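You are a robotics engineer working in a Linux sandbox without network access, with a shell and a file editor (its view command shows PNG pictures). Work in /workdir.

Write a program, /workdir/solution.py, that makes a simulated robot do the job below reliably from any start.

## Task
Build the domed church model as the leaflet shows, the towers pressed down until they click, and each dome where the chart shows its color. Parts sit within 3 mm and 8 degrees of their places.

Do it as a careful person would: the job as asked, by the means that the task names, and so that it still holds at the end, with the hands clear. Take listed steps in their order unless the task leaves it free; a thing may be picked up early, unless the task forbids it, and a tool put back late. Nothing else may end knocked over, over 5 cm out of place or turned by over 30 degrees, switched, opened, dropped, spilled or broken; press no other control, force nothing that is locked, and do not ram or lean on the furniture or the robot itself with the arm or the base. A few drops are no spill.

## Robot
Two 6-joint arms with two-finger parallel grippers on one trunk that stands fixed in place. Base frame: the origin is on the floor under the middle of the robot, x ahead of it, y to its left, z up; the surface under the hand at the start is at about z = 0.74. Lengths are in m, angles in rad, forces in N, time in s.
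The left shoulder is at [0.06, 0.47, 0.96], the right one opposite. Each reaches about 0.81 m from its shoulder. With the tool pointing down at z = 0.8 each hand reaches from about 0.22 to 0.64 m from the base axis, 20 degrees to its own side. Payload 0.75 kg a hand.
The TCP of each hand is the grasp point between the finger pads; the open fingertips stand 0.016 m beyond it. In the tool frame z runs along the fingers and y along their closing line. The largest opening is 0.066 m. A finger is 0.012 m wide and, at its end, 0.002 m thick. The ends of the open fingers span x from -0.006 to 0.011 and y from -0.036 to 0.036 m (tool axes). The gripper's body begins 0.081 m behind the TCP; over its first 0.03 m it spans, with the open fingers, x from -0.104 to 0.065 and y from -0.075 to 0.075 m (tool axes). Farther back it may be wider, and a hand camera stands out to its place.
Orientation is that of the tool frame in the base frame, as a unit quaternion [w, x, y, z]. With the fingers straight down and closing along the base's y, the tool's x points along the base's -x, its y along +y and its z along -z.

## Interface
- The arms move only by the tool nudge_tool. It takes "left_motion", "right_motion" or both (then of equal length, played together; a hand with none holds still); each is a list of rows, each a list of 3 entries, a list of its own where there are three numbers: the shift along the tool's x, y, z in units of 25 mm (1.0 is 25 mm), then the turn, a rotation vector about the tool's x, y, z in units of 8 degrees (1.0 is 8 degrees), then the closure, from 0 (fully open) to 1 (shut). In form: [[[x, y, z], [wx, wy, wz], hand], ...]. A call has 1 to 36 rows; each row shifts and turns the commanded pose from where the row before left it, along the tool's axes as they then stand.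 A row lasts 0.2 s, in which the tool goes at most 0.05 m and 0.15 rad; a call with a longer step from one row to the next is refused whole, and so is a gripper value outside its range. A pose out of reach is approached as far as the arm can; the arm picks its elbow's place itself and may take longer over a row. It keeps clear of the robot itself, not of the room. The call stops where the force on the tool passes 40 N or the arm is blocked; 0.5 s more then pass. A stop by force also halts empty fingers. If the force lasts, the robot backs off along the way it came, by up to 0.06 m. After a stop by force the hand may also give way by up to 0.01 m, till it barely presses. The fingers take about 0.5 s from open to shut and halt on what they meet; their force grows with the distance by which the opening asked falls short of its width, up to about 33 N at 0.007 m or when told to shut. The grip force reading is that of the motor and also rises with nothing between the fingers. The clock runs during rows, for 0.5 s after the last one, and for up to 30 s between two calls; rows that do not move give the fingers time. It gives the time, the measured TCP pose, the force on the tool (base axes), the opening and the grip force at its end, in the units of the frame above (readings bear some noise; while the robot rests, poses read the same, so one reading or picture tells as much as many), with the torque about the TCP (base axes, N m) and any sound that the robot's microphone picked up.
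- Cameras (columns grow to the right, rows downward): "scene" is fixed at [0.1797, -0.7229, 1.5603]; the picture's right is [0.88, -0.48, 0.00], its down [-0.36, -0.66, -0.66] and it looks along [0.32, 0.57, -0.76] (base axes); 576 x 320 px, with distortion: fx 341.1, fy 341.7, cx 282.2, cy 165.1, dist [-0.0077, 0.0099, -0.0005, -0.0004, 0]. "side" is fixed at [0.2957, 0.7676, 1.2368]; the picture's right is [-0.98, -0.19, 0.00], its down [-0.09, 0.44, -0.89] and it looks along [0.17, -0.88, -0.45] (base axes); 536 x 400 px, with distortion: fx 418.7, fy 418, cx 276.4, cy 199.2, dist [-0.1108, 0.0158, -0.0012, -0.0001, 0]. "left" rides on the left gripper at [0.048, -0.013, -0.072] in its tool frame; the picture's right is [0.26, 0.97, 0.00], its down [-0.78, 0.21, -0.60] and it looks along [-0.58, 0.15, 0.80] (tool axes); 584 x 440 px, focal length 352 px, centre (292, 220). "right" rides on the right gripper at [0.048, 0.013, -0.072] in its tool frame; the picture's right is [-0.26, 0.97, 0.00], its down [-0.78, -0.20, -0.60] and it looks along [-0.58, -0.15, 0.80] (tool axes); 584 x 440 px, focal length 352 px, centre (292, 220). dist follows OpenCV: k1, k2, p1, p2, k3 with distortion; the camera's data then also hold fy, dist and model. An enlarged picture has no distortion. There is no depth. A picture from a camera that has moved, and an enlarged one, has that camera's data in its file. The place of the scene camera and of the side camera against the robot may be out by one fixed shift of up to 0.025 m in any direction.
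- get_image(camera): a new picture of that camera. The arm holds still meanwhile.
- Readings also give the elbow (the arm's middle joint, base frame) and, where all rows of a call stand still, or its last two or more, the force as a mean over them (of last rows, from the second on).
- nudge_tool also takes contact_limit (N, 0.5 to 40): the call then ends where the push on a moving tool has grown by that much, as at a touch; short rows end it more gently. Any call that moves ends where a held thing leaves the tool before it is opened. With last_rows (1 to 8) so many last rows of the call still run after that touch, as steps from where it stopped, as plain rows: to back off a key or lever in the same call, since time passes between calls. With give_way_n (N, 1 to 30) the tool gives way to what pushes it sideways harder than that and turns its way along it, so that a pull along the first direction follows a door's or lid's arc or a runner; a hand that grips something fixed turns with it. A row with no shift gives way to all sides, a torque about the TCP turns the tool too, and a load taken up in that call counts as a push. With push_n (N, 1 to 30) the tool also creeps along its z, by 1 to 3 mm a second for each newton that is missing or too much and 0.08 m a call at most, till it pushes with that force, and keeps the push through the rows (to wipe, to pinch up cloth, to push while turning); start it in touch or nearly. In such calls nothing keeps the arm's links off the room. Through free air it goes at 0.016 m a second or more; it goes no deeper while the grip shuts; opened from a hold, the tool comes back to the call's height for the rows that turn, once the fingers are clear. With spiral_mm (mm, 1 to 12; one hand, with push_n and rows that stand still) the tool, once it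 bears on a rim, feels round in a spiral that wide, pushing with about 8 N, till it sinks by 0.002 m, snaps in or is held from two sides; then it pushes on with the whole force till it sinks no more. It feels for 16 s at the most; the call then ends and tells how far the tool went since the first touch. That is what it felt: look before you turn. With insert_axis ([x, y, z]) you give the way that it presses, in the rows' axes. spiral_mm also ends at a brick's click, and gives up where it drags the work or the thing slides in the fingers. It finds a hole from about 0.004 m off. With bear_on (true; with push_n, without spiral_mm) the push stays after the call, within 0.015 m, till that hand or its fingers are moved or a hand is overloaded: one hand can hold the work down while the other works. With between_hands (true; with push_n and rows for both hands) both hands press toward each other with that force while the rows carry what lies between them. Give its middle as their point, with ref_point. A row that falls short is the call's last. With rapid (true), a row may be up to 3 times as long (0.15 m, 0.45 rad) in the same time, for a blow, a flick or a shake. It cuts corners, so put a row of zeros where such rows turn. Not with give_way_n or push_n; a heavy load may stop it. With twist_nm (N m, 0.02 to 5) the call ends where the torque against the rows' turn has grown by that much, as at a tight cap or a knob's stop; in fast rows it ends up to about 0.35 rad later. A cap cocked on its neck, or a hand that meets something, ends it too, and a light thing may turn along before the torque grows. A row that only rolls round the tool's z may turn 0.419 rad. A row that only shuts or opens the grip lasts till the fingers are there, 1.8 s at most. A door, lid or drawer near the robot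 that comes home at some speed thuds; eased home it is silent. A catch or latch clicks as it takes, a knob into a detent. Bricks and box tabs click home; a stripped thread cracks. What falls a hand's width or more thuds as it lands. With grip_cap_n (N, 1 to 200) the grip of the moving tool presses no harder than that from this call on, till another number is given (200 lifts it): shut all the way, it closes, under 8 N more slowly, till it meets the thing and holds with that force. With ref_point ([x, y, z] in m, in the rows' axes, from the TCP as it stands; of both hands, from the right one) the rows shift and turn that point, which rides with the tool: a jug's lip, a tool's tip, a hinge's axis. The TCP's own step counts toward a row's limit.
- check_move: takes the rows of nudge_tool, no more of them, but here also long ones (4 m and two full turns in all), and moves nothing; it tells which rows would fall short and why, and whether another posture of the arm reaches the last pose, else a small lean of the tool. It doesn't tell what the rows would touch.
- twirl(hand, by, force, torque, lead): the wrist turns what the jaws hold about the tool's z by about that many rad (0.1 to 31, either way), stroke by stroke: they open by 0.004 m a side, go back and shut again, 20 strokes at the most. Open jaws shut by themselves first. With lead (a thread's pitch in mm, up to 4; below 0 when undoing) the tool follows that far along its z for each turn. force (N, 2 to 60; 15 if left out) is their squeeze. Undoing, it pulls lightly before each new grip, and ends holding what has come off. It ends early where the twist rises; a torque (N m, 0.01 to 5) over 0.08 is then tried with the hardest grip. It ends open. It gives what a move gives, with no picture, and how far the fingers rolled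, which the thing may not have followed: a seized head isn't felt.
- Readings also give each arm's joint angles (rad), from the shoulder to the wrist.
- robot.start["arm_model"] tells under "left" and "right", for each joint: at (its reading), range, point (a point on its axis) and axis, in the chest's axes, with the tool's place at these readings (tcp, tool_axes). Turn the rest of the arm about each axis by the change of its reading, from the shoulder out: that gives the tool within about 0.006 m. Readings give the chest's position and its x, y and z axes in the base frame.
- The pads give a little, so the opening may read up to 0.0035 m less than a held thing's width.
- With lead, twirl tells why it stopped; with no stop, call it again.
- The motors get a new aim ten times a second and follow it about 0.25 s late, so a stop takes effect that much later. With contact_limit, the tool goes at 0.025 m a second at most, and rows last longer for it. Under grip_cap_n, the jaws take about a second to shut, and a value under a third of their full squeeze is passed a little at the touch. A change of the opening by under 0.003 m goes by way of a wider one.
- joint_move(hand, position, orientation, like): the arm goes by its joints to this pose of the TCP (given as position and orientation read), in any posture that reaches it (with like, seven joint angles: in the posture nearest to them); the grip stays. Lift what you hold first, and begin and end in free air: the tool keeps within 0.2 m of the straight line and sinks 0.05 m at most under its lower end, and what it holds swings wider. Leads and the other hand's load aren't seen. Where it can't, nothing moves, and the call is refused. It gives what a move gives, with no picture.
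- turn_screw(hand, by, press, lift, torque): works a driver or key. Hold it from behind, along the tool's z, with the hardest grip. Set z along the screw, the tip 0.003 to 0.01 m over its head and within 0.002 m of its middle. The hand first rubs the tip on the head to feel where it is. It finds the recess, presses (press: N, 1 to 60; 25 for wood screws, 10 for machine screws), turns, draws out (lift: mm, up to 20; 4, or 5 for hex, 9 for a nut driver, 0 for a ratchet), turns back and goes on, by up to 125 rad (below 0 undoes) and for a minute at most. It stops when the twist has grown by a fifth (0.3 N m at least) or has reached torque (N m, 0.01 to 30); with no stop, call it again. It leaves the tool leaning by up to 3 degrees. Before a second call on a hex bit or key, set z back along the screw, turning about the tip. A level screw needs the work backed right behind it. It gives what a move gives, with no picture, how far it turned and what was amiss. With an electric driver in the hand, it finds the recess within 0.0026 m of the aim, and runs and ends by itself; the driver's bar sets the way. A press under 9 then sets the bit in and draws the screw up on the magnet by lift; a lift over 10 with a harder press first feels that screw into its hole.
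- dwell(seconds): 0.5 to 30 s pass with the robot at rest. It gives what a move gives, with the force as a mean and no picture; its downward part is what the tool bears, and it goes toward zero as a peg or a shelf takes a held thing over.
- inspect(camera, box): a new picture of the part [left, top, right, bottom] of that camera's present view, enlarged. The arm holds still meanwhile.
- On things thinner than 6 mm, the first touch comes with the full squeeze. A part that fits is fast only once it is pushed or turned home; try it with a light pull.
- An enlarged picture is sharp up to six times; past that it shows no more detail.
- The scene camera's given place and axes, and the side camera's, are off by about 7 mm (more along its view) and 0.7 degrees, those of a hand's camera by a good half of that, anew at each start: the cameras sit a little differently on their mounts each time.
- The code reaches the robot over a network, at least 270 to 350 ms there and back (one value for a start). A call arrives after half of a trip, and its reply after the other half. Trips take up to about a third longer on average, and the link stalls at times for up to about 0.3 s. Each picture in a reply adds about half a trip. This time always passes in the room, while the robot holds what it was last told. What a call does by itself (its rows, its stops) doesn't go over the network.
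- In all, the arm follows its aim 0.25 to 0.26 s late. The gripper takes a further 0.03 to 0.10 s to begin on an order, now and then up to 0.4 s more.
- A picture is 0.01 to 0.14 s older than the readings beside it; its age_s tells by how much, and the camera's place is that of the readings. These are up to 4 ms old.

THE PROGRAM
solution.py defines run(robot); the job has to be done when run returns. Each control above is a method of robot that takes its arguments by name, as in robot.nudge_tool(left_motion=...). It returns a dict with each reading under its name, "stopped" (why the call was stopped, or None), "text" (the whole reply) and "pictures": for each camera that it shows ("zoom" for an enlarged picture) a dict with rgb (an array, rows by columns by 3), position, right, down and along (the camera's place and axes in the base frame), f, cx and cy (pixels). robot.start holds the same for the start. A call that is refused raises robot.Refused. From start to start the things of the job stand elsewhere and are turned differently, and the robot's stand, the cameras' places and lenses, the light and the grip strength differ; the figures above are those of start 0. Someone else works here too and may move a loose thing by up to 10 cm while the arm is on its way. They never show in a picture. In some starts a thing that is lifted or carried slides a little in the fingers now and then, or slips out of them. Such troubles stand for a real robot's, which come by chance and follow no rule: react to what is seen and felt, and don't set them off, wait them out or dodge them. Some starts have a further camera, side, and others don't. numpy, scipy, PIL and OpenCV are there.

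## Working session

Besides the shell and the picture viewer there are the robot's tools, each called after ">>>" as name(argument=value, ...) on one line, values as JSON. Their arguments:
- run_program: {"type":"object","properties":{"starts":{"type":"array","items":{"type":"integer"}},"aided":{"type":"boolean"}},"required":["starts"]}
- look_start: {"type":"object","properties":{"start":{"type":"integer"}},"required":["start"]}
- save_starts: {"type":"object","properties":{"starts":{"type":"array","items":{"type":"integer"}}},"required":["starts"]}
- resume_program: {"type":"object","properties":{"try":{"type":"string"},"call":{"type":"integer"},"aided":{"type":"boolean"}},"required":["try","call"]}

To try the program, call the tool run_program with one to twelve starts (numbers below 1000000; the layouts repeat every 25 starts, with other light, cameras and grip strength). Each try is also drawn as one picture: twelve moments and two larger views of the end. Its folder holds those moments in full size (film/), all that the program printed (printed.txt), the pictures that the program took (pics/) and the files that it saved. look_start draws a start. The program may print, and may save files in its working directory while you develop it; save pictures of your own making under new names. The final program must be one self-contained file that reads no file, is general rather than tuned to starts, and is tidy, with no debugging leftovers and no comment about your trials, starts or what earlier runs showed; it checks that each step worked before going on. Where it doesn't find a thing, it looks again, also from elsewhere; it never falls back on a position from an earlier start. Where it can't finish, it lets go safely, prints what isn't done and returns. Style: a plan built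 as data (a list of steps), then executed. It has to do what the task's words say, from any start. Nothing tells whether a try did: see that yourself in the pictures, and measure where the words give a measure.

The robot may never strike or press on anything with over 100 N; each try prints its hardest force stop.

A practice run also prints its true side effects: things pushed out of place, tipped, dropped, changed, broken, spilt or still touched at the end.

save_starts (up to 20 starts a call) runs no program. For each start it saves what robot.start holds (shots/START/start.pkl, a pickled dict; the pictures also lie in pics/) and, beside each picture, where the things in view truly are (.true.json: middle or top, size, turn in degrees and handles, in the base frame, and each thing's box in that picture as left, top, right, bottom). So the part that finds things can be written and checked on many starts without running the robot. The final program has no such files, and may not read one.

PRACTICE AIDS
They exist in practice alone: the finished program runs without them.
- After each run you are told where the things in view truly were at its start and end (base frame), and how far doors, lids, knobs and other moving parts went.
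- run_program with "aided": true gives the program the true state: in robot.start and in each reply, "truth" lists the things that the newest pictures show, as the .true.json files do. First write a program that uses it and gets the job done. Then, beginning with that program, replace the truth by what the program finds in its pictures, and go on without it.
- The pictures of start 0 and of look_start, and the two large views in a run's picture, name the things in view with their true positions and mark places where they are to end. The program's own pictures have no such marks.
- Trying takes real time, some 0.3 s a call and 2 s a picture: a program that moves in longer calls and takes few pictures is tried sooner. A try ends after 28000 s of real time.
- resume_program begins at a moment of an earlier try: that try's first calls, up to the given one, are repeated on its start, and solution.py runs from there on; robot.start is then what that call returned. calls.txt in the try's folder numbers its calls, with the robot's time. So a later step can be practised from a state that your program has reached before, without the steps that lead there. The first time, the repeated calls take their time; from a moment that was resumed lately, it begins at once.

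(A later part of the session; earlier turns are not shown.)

```bash
cd /workdir; cat src/00_head* src/10_solids* src/20_shapes*
```

```text
"""Builds the domed church model with two arms, guided by the hand cameras.

The parts are found and measured by drawing their known shapes into the camera's
view and moving the drawing until its edges lie on those of the picture.
"""
import copy
import functools
import itertools
import re
from collections import Counter, namedtuple

import cv2
import numpy as np
from scipy.linalg import block_diag
from scipy.ndimage import maximum_filter1d, minimum_filter1d
from scipy.optimize import linear_sum_assignment
from scipy.spatial import ConvexHull
from scipy.spatial.transform import Rotation

cv2.setNumThreads(1)

MM = 0.001
DEG = np.pi / 180
UP = np.array([0.0, 0.0, 1.0])
TABLE_Z = 0.74
TABLE_RGB = np.array([180.0, 165.0, 140.0])

# Colours, relative to the table's
CREAM, DARK, BLACK = np.array([[1.27, 1.31, 1.35], [0.26, 0.26, 0.28], [0.2, 0.2, 0.22]])
RED, GREEN, GREY = np.array([[1.0, 0.4, 0.36], [0.43, 0.72, 0.68], [0.82, 0.88, 1.0]])
ORANGE, GOLD = np.array([[1.2, 0.68, 0.38], [1.0, 0.8, 0.3]])


# ---------------------------------------------------------------------------
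# Poses (4 x 4 matrices)
# ---------------------------------------------------------------------------

def rot(vector):
    return cv2.Rodrigues(np.array(vector, float))[0]


def rot_vector(matrix):
    return Rotation.from_matrix(matrix[:3, :3]).as_rotvec()


def pose(position=(0, 0, 0), rotation=None):
    result = np.eye(4)
    result[:3, 3] = position
    if rotation is not None:
        result[:3, :3] = rotation
    return result


def upright(position, yaw=0.0):
    return pose(position, rot(UP * yaw))


def inverse(frame):
    return pose(-frame[:3, :3].T @ frame[:3, 3], frame[:3, :3].T)


def carry(frame, points):
    return np.asarray(points) @ frame[:3, :3].T + frame[:3, 3]


def shifted(frame, offset):
    return pose(frame[:3, 3] + offset, frame[:3, :3])


def nudged(frame, twist):
    """The frame shifted by twist[:3] and turned about its origin by twist[3:]."""
    return pose(frame[:3, 3] + twist[:3], rot(twist[3:]) @ frame[:3, :3])


def twist_between(start, end):
    return np.r_[end[:3, 3] - start[:3, 3], rot_vector(end[:3, :3] @ start[:3, :3].T)]


def far_apart(first, second, distance, angle):
    return (np.linalg.norm(twist_between(first, second).reshape(2, 3), axis=1) > (distance, angle)).any()


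def yaw_of(frame):
    return np.arctan2(frame[1, 0], frame[0, 0])


def tilt_of(frame):
    return np.arccos(np.clip(frame[2, 2], -1, 1))


def wrap(angle, period=2 * np.pi):
    return (angle + period / 2) % period - period / 2


def unit(vector):
    return vector / max(np.linalg.norm(vector), 1e-12)


def spread(shift, turn):
    """Covariance of a twist from the standard deviations of its shift and turn."""
    return np.diag(np.r_[np.broadcast_to(shift, 3), np.broadcast_to(turn, 3)] ** 2.0)


# ---------------------------------------------------------------------------
# Solids that can be drawn by casting rays (sizes in mm)
# ---------------------------------------------------------------------------

class Block:
    """A convex solid: the hull of its corners."""

    def __init__(self, corners, paint):
        self.corners = np.array(corners, float)
        self.paint = paint
        planes = np.unique(ConvexHull(self.corners).equations.round(5), axis=0)
        self.normals, self.offsets = planes[:, :3].astype(np.float32), planes[:, 3]

    def hit(self, origin, rays):
        slope = self.normals @ rays.T.astype(np.float32)
        slope[slope == 0] = 1e-9
        reach = -(self.normals @ origin + self.offsets).astype(np.float32)[:, None] / slope
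        entering = np.where(slope < 0, reach, -np.inf)
        depth = entering.max(0)
        met = np.flatnonzero((depth > 0) & (depth < np.where(slope > 0, reach, np.inf).min(0)))
        return met, depth[met], self.normals[entering[:, met].argmax(0)]


class Turned:
    """A solid turned about an upright axis, from its outline of (z, radius) points."""

    def __init__(self, outline, paint, at=(0, 0)):
        z, radius = np.array(outline, float).T
        z, radius = np.r_[z[0] - 0.02, z, z[-1] + 0.02], np.r_[0, radius, 0]
        self.low, self.high = z[:-1, None], z[1:, None]
        self.slope = (np.diff(radius) / np.diff(z))[:, None]
        self.waist = radius[:-1, None] - self.slope * self.low
        self.at, self.paint, self.smooth = np.r_[at, 0.0], paint, len(outline) > 5
        self.corners = self.at + np.vstack([ring(radius.max(), z[0]), ring(radius.max(), z[-1])])

    def hit(self, origin, rays):
        x, y, z = origin - self.at
        level = rays[:, 0] ** 2 + rays[:, 1] ** 2
        radius, growth = self.waist + self.slope * z, self.slope * rays[:, 2]
        a = level - growth ** 2
        b = x * rays[:, 0] + y * rays[:, 1] - radius * growth
        square = b * b - a * (x * x + y * y - radius ** 2)
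        reach = (-b - np.sqrt(np.abs(square))) / np.where(a == 0, 1e-12, a)
        height = z + reach * rays[:, 2]
        reach[(square < 0) | (height < self.low) | (height > self.high) | (reach < 0)] = np.inf
        depth = reach.min(0)
        met = np.flatnonzero(np.isfinite(depth))
        outward = np.array([x, y]) + depth[met, None] * rays[met, :2]
        outward /= np.linalg.norm(outward, axis=1, keepdims=True) + 1e-9
        slope = self.slope[reach[:, met].argmin(0), 0]
        if self.smooth:
            slope = np.interp(z + depth[met] * rays[met, 2], (self.low + self.high)[1:-1, 0] / 2,
                              self.slope[1:-1, 0])
        normals = np.c_[outward, -slope]
        return met, depth[met], normals / np.linalg.norm(normals, axis=1, keepdims=True)


def ring(apothem, z):
    """The corners of an octagon whose flats face along the axes."""
    angle = (np.arange(8) + 0.5) * np.pi / 4
    radius = apothem / np.cos(np.pi / 8)
    return np.c_[radius * np.cos(angle), radius * np.sin(angle), np.full(8, z)]


def octagon(levels, paint):
    return Block(np.vstack([ring(apothem, z) for z, apothem in levels]), paint)


def box(xs, ys, zs, paint):
    return Block(list(itertools.product(xs, ys, zs)), paint)


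def peg(radius, foot, top, at=(0, 0)):
    return Turned([(foot, radius), (top - 0.9, radius), (top, radius - 0.8)], CREAM, at)


def across_flat(points):
    """How far points lie sideways from the middle of their eighth of the circle."""
    angle = wrap(np.arctan2(points[:, 1], points[:, 0]), np.pi / 4)
    return np.hypot(points[:, 0], points[:, 1]) * np.sin(angle)


def wall(ground, trim, half_width, frame, windows, bands=(), across=across_flat):
    """A paint with framed, arched windows (sill, top) and bands (foot, top) of trim."""
    def paint(points):
        side, z = np.abs(across(points)), points[:, 2]
        colour = np.tile(ground, (len(points), 1))
        for foot, top in bands:
            colour[(z > foot) & (z < top)] = trim
        for sill, top in windows:
            outside = np.hypot(side, np.maximum(z - top + half_width, 0)) - half_width
            colour[(outside < frame) & (z > sill - frame * 0.6)] = trim
            colour[(outside < 0) & (z > sill)] = DARK
        return colour
    return paint


# ---------------------------------------------------------------------------
# The kit (sizes in mm; colours relative to the table's)
# ---------------------------------------------------------------------------

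DECK_MIDDLE, DECK_TOP, PLAZA_TOP, PEG_PITCH = np.array([17.5, 8.5]), 34.0, 14.0, 70.0
TREE_SPOT = np.array([-104.5, -91.5])


def base_solids():
    """The base; its steps face -y."""
    x, y = DECK_MIDDLE

    def across(points):
        off = points[:, :2] - DECK_MIDDLE
        return wrap(np.where(np.abs(off[:, 0]) > np.abs(off[:, 1]), off[:, 1], off[:, 0]) + 7.92, 15.83)

    solids = [box((-127.5, 127.5), (-116.5, 116.5), (0, PLAZA_TOP), GREY),
              box((x - 94.6, x + 94.6), (y - 94.6, y + 94.6), (PLAZA_TOP, 31.1),
                  wall(RED * 0.7, CREAM * 0.7, 2.9, 1.2, [(18, 28)], across=across)),
              box((x - 97, x + 97), (y - 97, y + 97), (31.1, DECK_TOP), GREEN),
              peg(3.25, PLAZA_TOP, PLAZA_TOP + 12, TREE_SPOT)]
    for step in range(4):
        solids.append(box((x - 26, x + 26), (y - 121.6 + 6.75 * step, y - 94.6),
                          (PLAZA_TOP, PLAZA_TOP + 4.3 * (step + 1)), CREAM * 0.95))
    for spot in itertools.product((-1, 0, 1), repeat=2):
        radius = (8.75, 6.25, 4.25)[np.abs(spot).sum()]
        solids.append(peg(radius, DECK_TOP, DECK_TOP + 12, DECK_MIDDLE + PEG_PITCH * np.array(spot)))
    return solids


def tower_solids(apothem, eaves, roof, peg_radius, paint, trim):
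    solids = [octagon([(0, apothem), (eaves - 2.5, apothem)], paint),
              octagon([(eaves - 2.5, apothem + 0.8), (eaves, apothem + 0.8)], trim),
              octagon([(eaves, apothem), (roof, apothem * 0.73)], GREEN),
              peg(peg_radius, roof, roof + 9)]
    gable = np.array([(apothem - np.sin(t) - depth, 0.37 * apothem * np.cos(t), eaves + 6.2 * np.sin(t))
                      for t in np.linspace(0, np.pi, 5) for depth in (0, 2)])
    return solids + [Block(gable @ rot(UP * side * np.pi / 4).T, trim) for side in range(8)]


def dome_solids(radius, height, drum, colour):
    shares = np.array([(0, 0.67), (0.08, 0.84), (0.18, 0.96), (0.3, 1), (0.42, 0.96), (0.54, 0.8),
                       (0.66, 0.56), (0.8, 0.28), (1, 0.04)])
    bulb = shares * (height - 23, radius) + (13.3, 0)
    finial = np.array([(-10, 0.9), (-8.7, 2.1), (-7.5, 2.45), (-6.3, 2.1), (-5, 1.1), (0, 0.5)])
    windows = wall(CREAM * 0.85, RED * 0.8, 0.145 * drum, 0.9, [(3.8, 10.2)], [(1.8, 2.8)])
    return [Turned([(0, drum), (13.3, drum)], windows), Turned(bulb, np.array(colour)),
            Turned(finial + (height, 0), GOLD)]


def spire_solids():
    def tent(points):
        rib = np.abs(across_flat(points)) > np.hypot(*points[:, :2].T) * np.sin(np.pi / 8) - 0.55
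        return np.where(rib[:, None], CREAM * 0.95, RED * 0.9)

    return [octagon([(0, 14.3), (15.4, 14.3)], wall(CREAM * 0.9, RED, 2.6, 1.1, [(3.1, 10.5)], [(0.6, 1.7)])),
            octagon([(15.4, 14.3), (55.5, 7.2)], tent), octagon([(55.5, 7.9), (57.5, 7.9)], CREAM),
            peg(3.25, 57.5, 67)]


def tree_solids():
    crown = [(9, 8), (12, 13.5), (16, 15.6), (21, 16.5), (27, 16.3), (33, 14.4), (38, 11), (42, 6.5), (44, 2)]
    return [Turned([(0, 11.6), (3, 11.6), (4, 6.3), (9, 6.3)], np.array([0.36, 0.29, 0.27])),
            Turned(crown, np.array([0.33, 0.52, 0.42]))]


def finger_solids(opening):
    """Both fingers in the tool's axes."""
    tip = [(x, y, 17.5) for x in (-2.1, 8.0) for y in (0.26, 1.9)]
    root = [(x, y, -60) for x in (-29.6, 23.7) for y in (7.9, 35.8)]
    corners = np.array(tip + root) + (0, opening / 2 / MM, 0)
    return [Block(corners * (1, side, 1), BLACK) for side in (-1, 1)]


# Where the pads meet a part: at which height and width, how far out along the fingers,
# and by how much the height may be missed
Grip = namedtuple("Grip", "height width depth play")


class Kind(namedtuple("Kind", "solids outline seat body tip slants")):
    """A kind of part.

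    outline: cylinders (top, radius) that hold it; seat: the height at which the next part rests;
    body, tip: the usual grip, and one for places that the hand cannot get down to;
    slants: how its axis may rise when it lies on its side (degrees).
    """

    radius = property(lambda self: self.outline[0][1])
    height = property(lambda self: self.outline[-1][0])
    sided = property(lambda self: self.seat is not None)

    @property
    def plain(self):
        """The solids without the marks that depend on how a round part is turned."""
        solids = [copy.copy(solid) for solid in self.solids]
        for solid in solids:
            if callable(solid.paint) and not self.sided:
                solid.paint = CREAM * 0.6
        return solids


def tower(apothem, eaves, roof, peg_radius, paint, trim, grip_height):
    outline = [(roof - 2, (apothem + 0.8) * 1.08), (roof, apothem * 0.85), (roof + 9, peg_radius)]
    return Kind(tower_solids(apothem, eaves, roof, peg_radius, paint, trim), outline, roof,
                Grip(grip_height, 2 * apothem, 14, 2.7), Grip(roof + 8, 2 * peg_radius, 14, 1.5), [1])


def dome(radius, height, drum, colour, grip_height):
    outline = np.array([(0.52, 1), (0.62, 0.86), (0.72, 0.6), (1, 0.28)]) * (height, radius)
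    return Kind(dome_solids(radius, height, drum, colour), outline, None,
                Grip(grip_height, 2 * radius, 10, 2.7), Grip(height - 7.5, 4.9, 13, 1.5), [13, -28])


SHORT_WALL = wall(CREAM * 0.95, RED, 2.2, 1.3, [(8, 27)], [(2.7, 4)])
TALL_WALL = wall(RED, CREAM * 0.95, 2.7, 1.4, [(9, 24), (35.5, 50.5)], [(3, 4.6), (31, 32.6)])
CENTRAL_WALL = wall(ORANGE, CREAM * 0.95, 3.1, 1.6, [(8, 20), (31, 43), (54, 66)],
                    [(2.8, 4.8), (25.2, 27.2), (47.6, 49.6)])
SMALL_DOMES = {"pink": (1.25, 0.85, 1.05), "purple": (0.7, 0.5, 0.95),
               "teal": (0.35, 0.85, 0.92), "yellow": (1.3, 1.1, 0.4)}
LARGE_DOMES = {"orange": (1.0, 0.68, 0.36), "blue": (0.5, 0.65, 1.1),
               "green": (0.6, 0.82, 0.4), "red": (1.1, 0.6, 0.58)}

BASE = base_solids()
KINDS = {
    "short tower": tower(14.3, 38, 46, 3.4, SHORT_WALL, RED, 26),
    "tall tower": tower(17.1, 58.5, 67.5, 4.9, TALL_WALL, CREAM * 0.95, 44),
    "central tower": tower(20.3, 76, 85, 6.6, CENTRAL_WALL, CREAM * 0.95, 62),
    "tent spire": Kind(spire_solids(), [(25, 15.5), (40, 13.5), (57.5, 10.5), (67, 3.5)], 57.5,
                       Grip(10, 28.6, 14, 1.8), Grip(66, 6.5, 14, 1.5), [-8, 0]),
    "tree": Kind(tree_solids(), [(35, 16.5), (44, 13)], None, Grip(26, 32, 13, 2), None, [10]),
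    "gold dome": dome(11.4, 46, 7.4, GOLD, 20),
    **{f"{name} dome": dome(14.3, 52, 9.5, colour, 22) for name, colour in SMALL_DOMES.items()},
    **{f"{name} dome": dome(18.1, 60, 12, colour, 24) for name, colour in LARGE_DOMES.items()},
}
```

```bash
cd /workdir; cat src/30_vision* src/40_kin*
```

```text
# ---------------------------------------------------------------------------
# Drawing things into a camera's view, and fitting them to its picture
# ---------------------------------------------------------------------------

Drawing = namedtuple("Drawing", "colour owner depth")
Edges = namedtuple("Edges", "points normals profiles owner")
Fit = namedtuple("Fit", "frame covariance score seen")

CHANNELS = np.array([[0.22, 0.26, 0.12], [0.7, -0.7, 0], [0.3, 0.3, -0.6]], np.float32)
PROFILE = 3


class Lens:
    """A pinhole camera; pixel centres have whole coordinates."""

    def __init__(self, f, cx, cy, width, height):
        self.f, self.centre, self.size = f, np.array([cx, cy]), np.array([width, height])

    def project(self, points):
        points = np.asarray(points)
        return points[..., :2] / np.maximum(points[..., 2:], 1e-4) * self.f + self.centre

    def rays(self, pixels):
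        flat = (np.asarray(pixels, float) - self.centre) / self.f
        return np.concatenate([flat, np.ones(flat.shape[:-1] + (1,))], -1)

    def window(self, points, margin=0):
        """The part of the picture (low and high corner) that holds these points."""
        if points[:, 2].max() < 0.01:
            return np.zeros(2, int), np.zeros(2, int)
        pixels = self.project(points)
        low = np.clip(np.floor(pixels.min(0)) - margin, 0, self.size)
        high = np.clip(np.ceil(pixels.max(0)) + 1 + margin, 0, self.size)
        return low.astype(int), high.astype(int)

    def cropped(self, low, high):
        return Lens(self.f, *(self.centre - low), *(high - low))

    def reduced(self, factor):
        return Lens(self.f / factor, *((self.centre + 0.5) / factor - 0.5), *(self.size // factor))


def draw(lens, things, up):
    """Draws (solids, frame) pairs, placed in the camera's axes, in front of the table."""
    width, height = lens.size
    colour = np.ones((height, width, 3), np.float32)
    owner = np.full((height, width), -1)
    depth = np.full((height, width), np.inf)
    all_rays = lens.rays(np.stack(np.meshgrid(np.arange(width), np.arange(height)), -1))
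    for index, (solids, frame) in enumerate(things):
        origin, light = inverse(frame)[:3, 3] / MM, up @ frame[:3, :3]
        for solid in solids:
            low, high = lens.window(carry(frame, solid.corners * MM))
            if (high <= low).any():
                continue
            rays = all_rays[low[1]:high[1], low[0]:high[0]].reshape(-1, 3) @ frame[:3, :3]
            met, reach, normals = solid.hit(origin, rays)
            rows, columns = np.divmod(met, high[0] - low[0])
            nearer = reach * MM < depth[rows + low[1], columns + low[0]]
            pixels = rows[nearer] + low[1], columns[nearer] + low[0]
            paint = solid.paint
            if callable(paint):
                paint = paint(origin + reach[nearer, None] * rays[met[nearer]])
            colour[pixels] = paint * (0.7 + 0.3 * normals[nearer] @ light)[:, None]
            owner[pixels], depth[pixels] = index, reach[nearer] * MM
    return Drawing(colour, owner, depth)


def features(colour, blur):
    return cv2.GaussianBlur(colour, (0, 0), blur) @ CHANNELS.T


def profiles(image, pixels, normals, reach):
    """The image's slope along lines across edges, `reach` pixels to either side."""
    steps = np.arange(-reach - 1, reach + 2)[None, :, None]
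    where = (pixels[:, None] + steps * normals[:, None]).astype(np.float32)
    values = cv2.remap(image, where, None, cv2.INTER_LINEAR, borderMode=cv2.BORDER_REPLICATE)
    return values[:, 2:] - values[:, :-2]


def find_edges(lens, drawing, wanted, most=900):
    """Points on the drawn edges that belong to the wanted things."""
    image = features(drawing.colour, 1.0)
    dx, dy = (cv2.Scharr(image, -1, *order) / 32 for order in ((1, 0), (0, 1)))
    xx, xy, yy = (cv2.GaussianBlur((a * b).sum(2), (0, 0), 0.8)
                  for a, b in ((dx, dx), (dx, dy), (dy, dy)))
    strength = np.sqrt((dx * dx + dy * dy).sum(2))
    straight = np.hypot(xx - yy, 2 * xy) > 0.7 * (xx + yy)
    rows, columns = np.nonzero((strength > 0.022) & straight)
    angle = 0.5 * np.arctan2(2 * xy[rows, columns], (xx - yy)[rows, columns])
    normals, pixels = np.c_[np.cos(angle), np.sin(angle)], np.c_[columns, rows]
    keep = ((pixels >= 3) & (pixels < lens.size - 3)).all(1)
    normals, pixels = normals[keep], pixels[keep]

    def beside(values, step):
        x, y = np.rint(pixels + step * normals).astype(int).T
        return values[y, x]

    depths = np.array([beside(drawing.depth, step) for step in (0, -1.4, 1.4)])
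    owners = np.array([beside(drawing.owner, step) for step in (0, -1.4, 1.4)])
    front = np.where(depths[0] < depths.min(0) * 1.03, 0, depths.argmin(0)), np.arange(len(pixels))
    ridge = beside(strength, 0) >= np.maximum(beside(strength, -1), beside(strength, 1))
    keep = np.flatnonzero(ridge & np.isin(owners[front], wanted))
    if len(keep) > most:
        keep = np.random.default_rng(0).choice(keep, most, replace=False)
    if len(keep) < 8:
        return None
    points = lens.rays(pixels[keep]) * depths[front][keep, None]
    shapes = profiles(image, pixels[keep], normals[keep], PROFILE)
    return Edges(points, normals[keep], shapes, owners[front][keep])


def match_edges(lens, image, edges, reach):
    """For each edge, the three likeliest shifts across it, with their likeness."""
    pixels = lens.project(edges.points)
    seen = profiles(image, pixels, edges.normals, PROFILE + reach + 1)
    seen = np.lib.stride_tricks.sliding_window_view(seen, 2 * PROFILE + 1, axis=1)
    product = np.einsum("nkcs,nsc->nk", seen, edges.profiles)
    own, other = (edges.profiles ** 2).sum((1, 2))[:, None], (seen ** 2).sum((2, 3))
    likeness = product / np.sqrt(own * (other + 0.08 * own))
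    before, middle, after = likeness[:, :-2], likeness[:, 1:-1], likeness[:, 2:]
    peaks = np.where((middle >= before) & (middle > after), middle, 0)
    best = np.argsort(-peaks, axis=1)[:, :3]
    before, middle, after = (np.take_along_axis(product[:, k:], best, 1) for k in range(3))
    fraction = np.clip(0.5 * (after - before) / np.maximum(2 * middle - before - after, 1e-6), -1, 1)
    return best - reach + fraction, np.take_along_axis(peaks, best, 1)


def edge_jacobian(lens, edges, pivot):
    """How far each edge moves across itself under a twist about the pivot."""
    points, normals = edges.points, edges.normals
    pull = np.c_[normals, -(normals * points[:, :2]).sum(1) / points[:, 2]] * lens.f / points[:, 2:]
    return np.c_[pull, np.cross(points - pivot, pull)]


def settle_edges(jacobian, shifts, likeness, noise, information, expected, reach):
    """The twist that lays most edges on a match, by ever narrower weighting."""
    twist, trust = np.zeros(len(expected)), np.clip((likeness - 0.45) / 0.45, 0, 1) ** 2
    for width in np.r_[np.geomspace(reach * 0.7, 0.9, 7), 0.9, 0.9]:
        closeness = trust * np.exp(-0.5 * ((shifts - (jacobian @ twist)[:, None]) / width) ** 2)
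        share = closeness / (closeness.sum(1, keepdims=True) + 0.3)
        weight = jacobian.T / noise ** 2
        total = (weight * share.sum(1)) @ jacobian + information
        twist = np.linalg.solve(total, weight @ (share * shifts).sum(1) + information @ expected)
    return twist, total, closeness.max(1)


class View:
    """A picture, coloured so that the table is white, with the camera's supposed pose."""

    def __init__(self, colour, lens, frame, foreground=()):
        self.colour, self.lens, self.frame = colour, lens, frame
        self.foreground = list(foreground)
        self.levels, self.depth = {}, None

    def in_axes(self, things):
        """Things placed in the room, in the camera's axes."""
        return [(solids, inverse(self.frame) @ place) for solids, place in things]

    def expect(self, things):
        """Draws these things and the fingers; from now on they block the view."""
        drawing = draw(self.lens.reduced(2), self.in_axes(things) + self.foreground, self.frame[2, :3])
        self.depth = cv2.resize(cv2.erode(np.float32(drawing.depth), np.ones((5, 5))), tuple(self.lens.size),
                                interpolation=cv2.INTER_NEAREST)
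        return drawing

    def sample(self, image, points, beyond=2.0):
        """The image's values at a grid of points in the room, and where the view is free to so far beyond them."""
        if self.depth is None:
            self.expect([])
        points = carry(inverse(self.frame), points)
        pixels = self.lens.project(points).astype(np.float32)
        depth = cv2.remap(self.depth, pixels, None, cv2.INTER_NEAREST)
        return cv2.remap(image, pixels, None, cv2.INTER_LINEAR), depth > np.maximum(points[..., 2] + beyond, 0)

    def level(self, factor):
        if factor not in self.levels:
            lens = self.lens.reduced(factor)
            width, height = lens.size * factor
            small = cv2.resize(self.colour[:height, :width], tuple(lens.size),
                               interpolation=cv2.INTER_AREA)
            self.levels[factor] = lens, features(small, 0.8)
        return self.levels[factor]

    def sketch(self, factor, movers, others, margin):
        """Draws the things (in the camera's axes) around the movers; gives lens, corner, drawing."""
        lens = self.level(factor)[0]
        corners = np.vstack([carry(frame, solid.corners * MM)
                             for solids, frame in movers for solid in solids])
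        low, high = lens.window(corners, margin)
        if (high - low < 2 * margin).any():
            return None
        lens = lens.cropped(low, high)
        return lens, low, draw(lens, movers + others + self.foreground, self.frame[2, :3])

    def fit(self, group, frame, covariance, others=(), levels=(4, 2, 1), reach=6, start=None):
        """Fits the pose of a rigid group of things; all is in the camera's axes."""
        prior, information = frame, np.linalg.inv(covariance)
        frame = prior if start is None else start
        result = Fit(frame, covariance, 0.0, 0)
        for factor in levels:
            movers = [(solids, frame @ place) for solids, place in group]
            sketch = self.sketch(factor, movers, list(others), 8)
            edges = sketch and find_edges(sketch[0], sketch[2], range(len(group)))
            if not edges:
                continue
            lens, image = self.level(factor)
            shifts, likeness = match_edges(lens, image, edges, reach)
            noise = np.hypot(0.4, 0.2 * MM * lens.f / edges.points[:, 2])
            twist, total, matched = settle_edges(
                edge_jacobian(lens, edges, frame[:3, 3]), shifts, likeness,
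                noise * np.sqrt(max(1, len(noise) / 60)), information,
                twist_between(frame, prior), reach)
            frame = nudged(frame, twist)
            result = Fit(frame, np.linalg.inv(total), matched.mean(), len(matched))
        return result


# ---------------------------------------------------------------------------
# The arms' geometry, and what the pictures tell about their hidden errors
# ---------------------------------------------------------------------------

HANDS = ("left", "right")
SIDE = {"left": 1, "right": -1}
SHOULDER = {hand: np.array([0.06, 0.47 * SIDE[hand], 0.96]) for hand in HANDS}
UPPER_ARM = np.array([0.05955, 0.0, 0.3])
FOREARM, WRIST_TO_TCP, ARM_LENGTH = 0.3, 0.1997, 0.598
JOINT_AXES = np.array([[0, 0, 1], [0, 1, 0], [0, 1, 0], [0, 0, 1], [0, 1, 0], [0, 0, 1]], float)
JOINT_LOW = np.array([-3.0, -1.7, 0.6, -2.9, 0.12, -2.95])
JOINT_HIGH = np.array([3.0, 1.185, 2.75, 2.9, 2.1, 2.95])
BENDING = [1, 2, 4]  # the joints that bend, not twist, the arm
FINGERS_DOWN = np.diag([-1.0, 1.0, -1.0])


def forward(hand, joints):
    """The tool's pose, and each joint's axis and a point on it."""
    rotation, point, axes, points = np.eye(3), SHOULDER[hand], [], []
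    links = (None, UPPER_ARM, UP * FOREARM, None, None, UP * WRIST_TO_TCP)
    for axis, angle, link in zip(JOINT_AXES, joints, links):
        axes.append(rotation @ axis)
        points.append(point)
        rotation = rotation @ rot(axis * angle)
        if link is not None:
            point = point + rotation @ link
    return pose(point, rotation), np.array(axes), np.array(points)


def shoulder_to_wrist(hand, tools):
    return tools[..., :3, 3] - tools[..., :3, 2] * WRIST_TO_TCP - SHOULDER[hand]


def within_length(hand, tool):
    """The pose, leaned just enough to bring the wrist within the arm's length."""
    wrist = shoulder_to_wrist(hand, tool)
    excess, axis = max(np.linalg.norm(wrist) - ARM_LENGTH, 0), np.cross(tool[:3, 2], unit(wrist))
    return nudged(tool, np.r_[0, 0, 0, axis * excess / (WRIST_TO_TCP * (axis @ axis + 0.01))])


def joints_for(hand, tools):
    """The joint angles (elbow up) for tool poses; beyond the arm's length the elbow is straight."""
    x, y, z = shoulder_to_wrist(hand, tools).T
    upper, crook = np.linalg.norm(UPPER_ARM), np.arctan2(UPPER_ARM[0], UPPER_ARM[2])
    cosine = np.clip((x * x + y * y + z * z - upper ** 2 - FOREARM ** 2) / (2 * upper * FOREARM), -1, 1)
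    bend, waist = np.arccos(cosine), np.arctan2(y, x)
    rise = np.arctan2(np.hypot(x, y), z) - np.arctan2(FOREARM * np.sin(bend), upper + FOREARM * cosine)
    axes = np.stack([arm_direction(waist, rise + bend + np.pi / 2),
                     arm_direction(waist + np.pi / 2, 0 * waist + np.pi / 2),
                     arm_direction(waist, rise + bend)], -2)
    rest = axes @ tools[..., :3, :3]
    return np.stack([waist, rise - crook, bend + crook, np.arctan2(rest[..., 1, 2], rest[..., 0, 2]),
                     np.arccos(np.clip(rest[..., 2, 2], -1, 1)),
                     np.arctan2(rest[..., 2, 1], -rest[..., 2, 0])], -1)


def arm_direction(waist, pitch):
    return np.stack([np.cos(waist) * np.sin(pitch), np.sin(waist) * np.sin(pitch), np.cos(pitch)], -1)


def leeway(joints, which=slice(6)):
    """How far the joints are from their limits (rad); negative out of reach."""
    return np.minimum(joints - JOINT_LOW, JOINT_HIGH - joints)[..., which].min(-1)


def read_joints(reply, hand):
    signs = np.array([-SIDE[hand], 1, 1, -SIDE[hand], 1, -SIDE[hand]])
    return np.delete(reply[hand + "_joint angles"], 2) * signs


def read_tool(reply, hand):
    w, x, y, z = reply[hand + "_orientation"]
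    return pose(reply[hand + "_position"], Rotation.from_quat([x, y, z, w]).as_matrix())


def read_camera(picture):
    axes = np.array([picture["right"], picture["down"], picture["along"]]).T
    return pose(picture["position"], Rotation.from_matrix(axes).as_matrix())


def lever(offset):
    """Takes a twist about one point to the same twist about a point `offset` away."""
    result = np.eye(6)
    result[:3, 3:] = np.cross(offset, np.eye(3))
    return result


def turned_axes(rotation):
    return np.kron(np.eye(2), rotation)


Sighting = namedtuple("Sighting", "hand joints fit stand")


class Calibration:
    """Each arm's joint offsets, camera mount and footing, fitted to sightings of things.

    The things stand upright on the table; their poses (stands) are fitted along.
    """

    def __init__(self, start):
        self.mount = {hand: inverse(read_tool(start, hand)) @ read_camera(start["pictures"][hand])
                      for hand in HANDS}
        self.jaws = {hand: np.eye(4) for hand in HANDS}
        self.mount_prior = {hand: (self.mount[hand], spread(5 * MM, 0.5 * DEG)) for hand in HANDS}
        self.offsets = {hand: np.zeros(6) for hand in HANDS}
        self.footing = {hand: pose(SHOULDER[hand]) for hand in HANDS}
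        self.sightings, self.stands = [], []
        self.covariance = None

    def root(self, hand):
        return self.footing[hand] @ pose(-SHOULDER[hand])

    def true_tool(self, hand, joints):
        return self.root(hand) @ forward(hand, joints + self.offsets[hand])[0] @ self.jaws[hand]

    def camera(self, hand, joints):
        return self.true_tool(hand, joints) @ self.mount[hand]

    def jacobian(self, hand, joints):
        """The tool's twist for each joint's turn."""
        tool, axes, points = forward(hand, joints + self.offsets[hand])
        return np.c_[np.cross(axes, tool[:3, 3] - points), axes].T

    def joints_for(self, hand, tools):
        """The joint readings at which the tool truly has these poses."""
        tools = inverse(self.root(hand)) @ tools @ inverse(self.jaws[hand])
        return joints_for(hand, tools) - self.offsets[hand]

    def within_reach(self, hand, tool, inward=0.0):
        """The pose, drawn towards the shoulder by at least `inward`, and as far as the arm needs."""
        direction = unit((SHOULDER[hand] - tool[:3, 3]) * (1, 1, 0))
        tools = np.tile(tool, (120, 1, 1))
        tools[:, :3, 3] += np.outer(inward + 0.002 * np.arange(120), direction)
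        return tools[np.argmax(leeway(self.joints_for(hand, tools), BENDING) >= 0)]

    def add(self, stand, fits):
        """Takes in one thing's (view, fit) pairs."""
        for view, fit in fits:
            spin = wrap(yaw_of(stand) - yaw_of(view.frame @ fit.frame))
            if len(self.stands):
                axis = fit.frame[:3, 2]
                fit = fit._replace(frame=fit.frame @ upright(np.zeros(3), spin),
                                   covariance=fit.covariance + np.outer(*[np.r_[0, 0, 0, axis]] * 2))
            self.sightings.append(Sighting(view.hand, view.joints, fit, len(self.stands)))
        self.stands.append(stand)

    def linearised(self, sighting):
        """A sighting's misfit, and how the unknowns change it."""
        hand, stand = sighting.hand, self.stands[sighting.stand]
        tool = self.true_tool(hand, sighting.joints)
        camera, spot = tool @ self.mount[hand], stand[:3, 3]
        _, axes, points = forward(hand, sighting.joints + self.offsets[hand])
        rows = np.zeros((6, 6 + len(self.stands), 6))
        first = 3 * HANDS.index(hand)
        rows[:, first] = -np.c_[np.cross(axes, spot - points), axes].T
        rows[:, first + 1] = -lever(spot - camera[:3, 3]) @ turned_axes(tool[:3, :3])
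        rows[:, first + 2] = -lever(spot - SHOULDER[hand])
        rows[:, 6 + sighting.stand] = np.eye(6)
        misfit = twist_between(inverse(camera) @ stand, sighting.fit.frame)
        return misfit, turned_axes(camera[:3, :3].T) @ rows.reshape(6, -1)

    def priors(self):
        """(covariance, pull) for each block of six unknowns."""
        for hand in HANDS:
            mount, covariance = self.mount_prior[hand]
            yield np.diag([0.025, 0.012, 0.012, 0.04, 0.04, 0.03]) ** 2, -self.offsets[hand]
            yield covariance, twist_between(self.mount[hand], mount)
            yield (spread(2 * MM, [0.004, 0.004, 0.0001]),
                   twist_between(self.footing[hand], pose(SHOULDER[hand])))
        for stand in self.stands:
            level = upright(np.r_[stand[:2, 3], TABLE_Z], yaw_of(stand))
            yield spread([1, 1, 0.2 * MM], [0.0005, 0.0005, 1]), twist_between(stand, level)

    def solve(self, rounds=3):
        for _ in range(rounds):
            blocks = [(np.linalg.inv(covariance), pull) for covariance, pull in self.priors()]
            total = block_diag(*[information for information, _ in blocks])
            pull = np.concatenate([information @ pull for information, pull in blocks])
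            for sighting in self.sightings:
                misfit, rows = self.linearised(sighting)
                weight = np.linalg.inv(sighting.fit.covariance + spread(0.3 * MM, 0.08 * DEG))
                weight /= np.sqrt(1 + misfit @ weight @ misfit / 12)
                total += rows.T @ weight @ rows
                pull += rows.T @ weight @ misfit
            self.covariance = np.linalg.inv(total)
            steps = (self.covariance @ pull).reshape(-1, 6)
            for hand, (offsets, mount, footing) in zip(HANDS, steps[:6].reshape(2, 3, 6)):
                self.offsets[hand] = self.offsets[hand] + offsets
                self.mount[hand] = nudged(self.mount[hand], mount)
                self.footing[hand] = nudged(self.footing[hand], footing)
            self.stands = [nudged(stand, step) for stand, step in zip(self.stands, steps[6:])]
```

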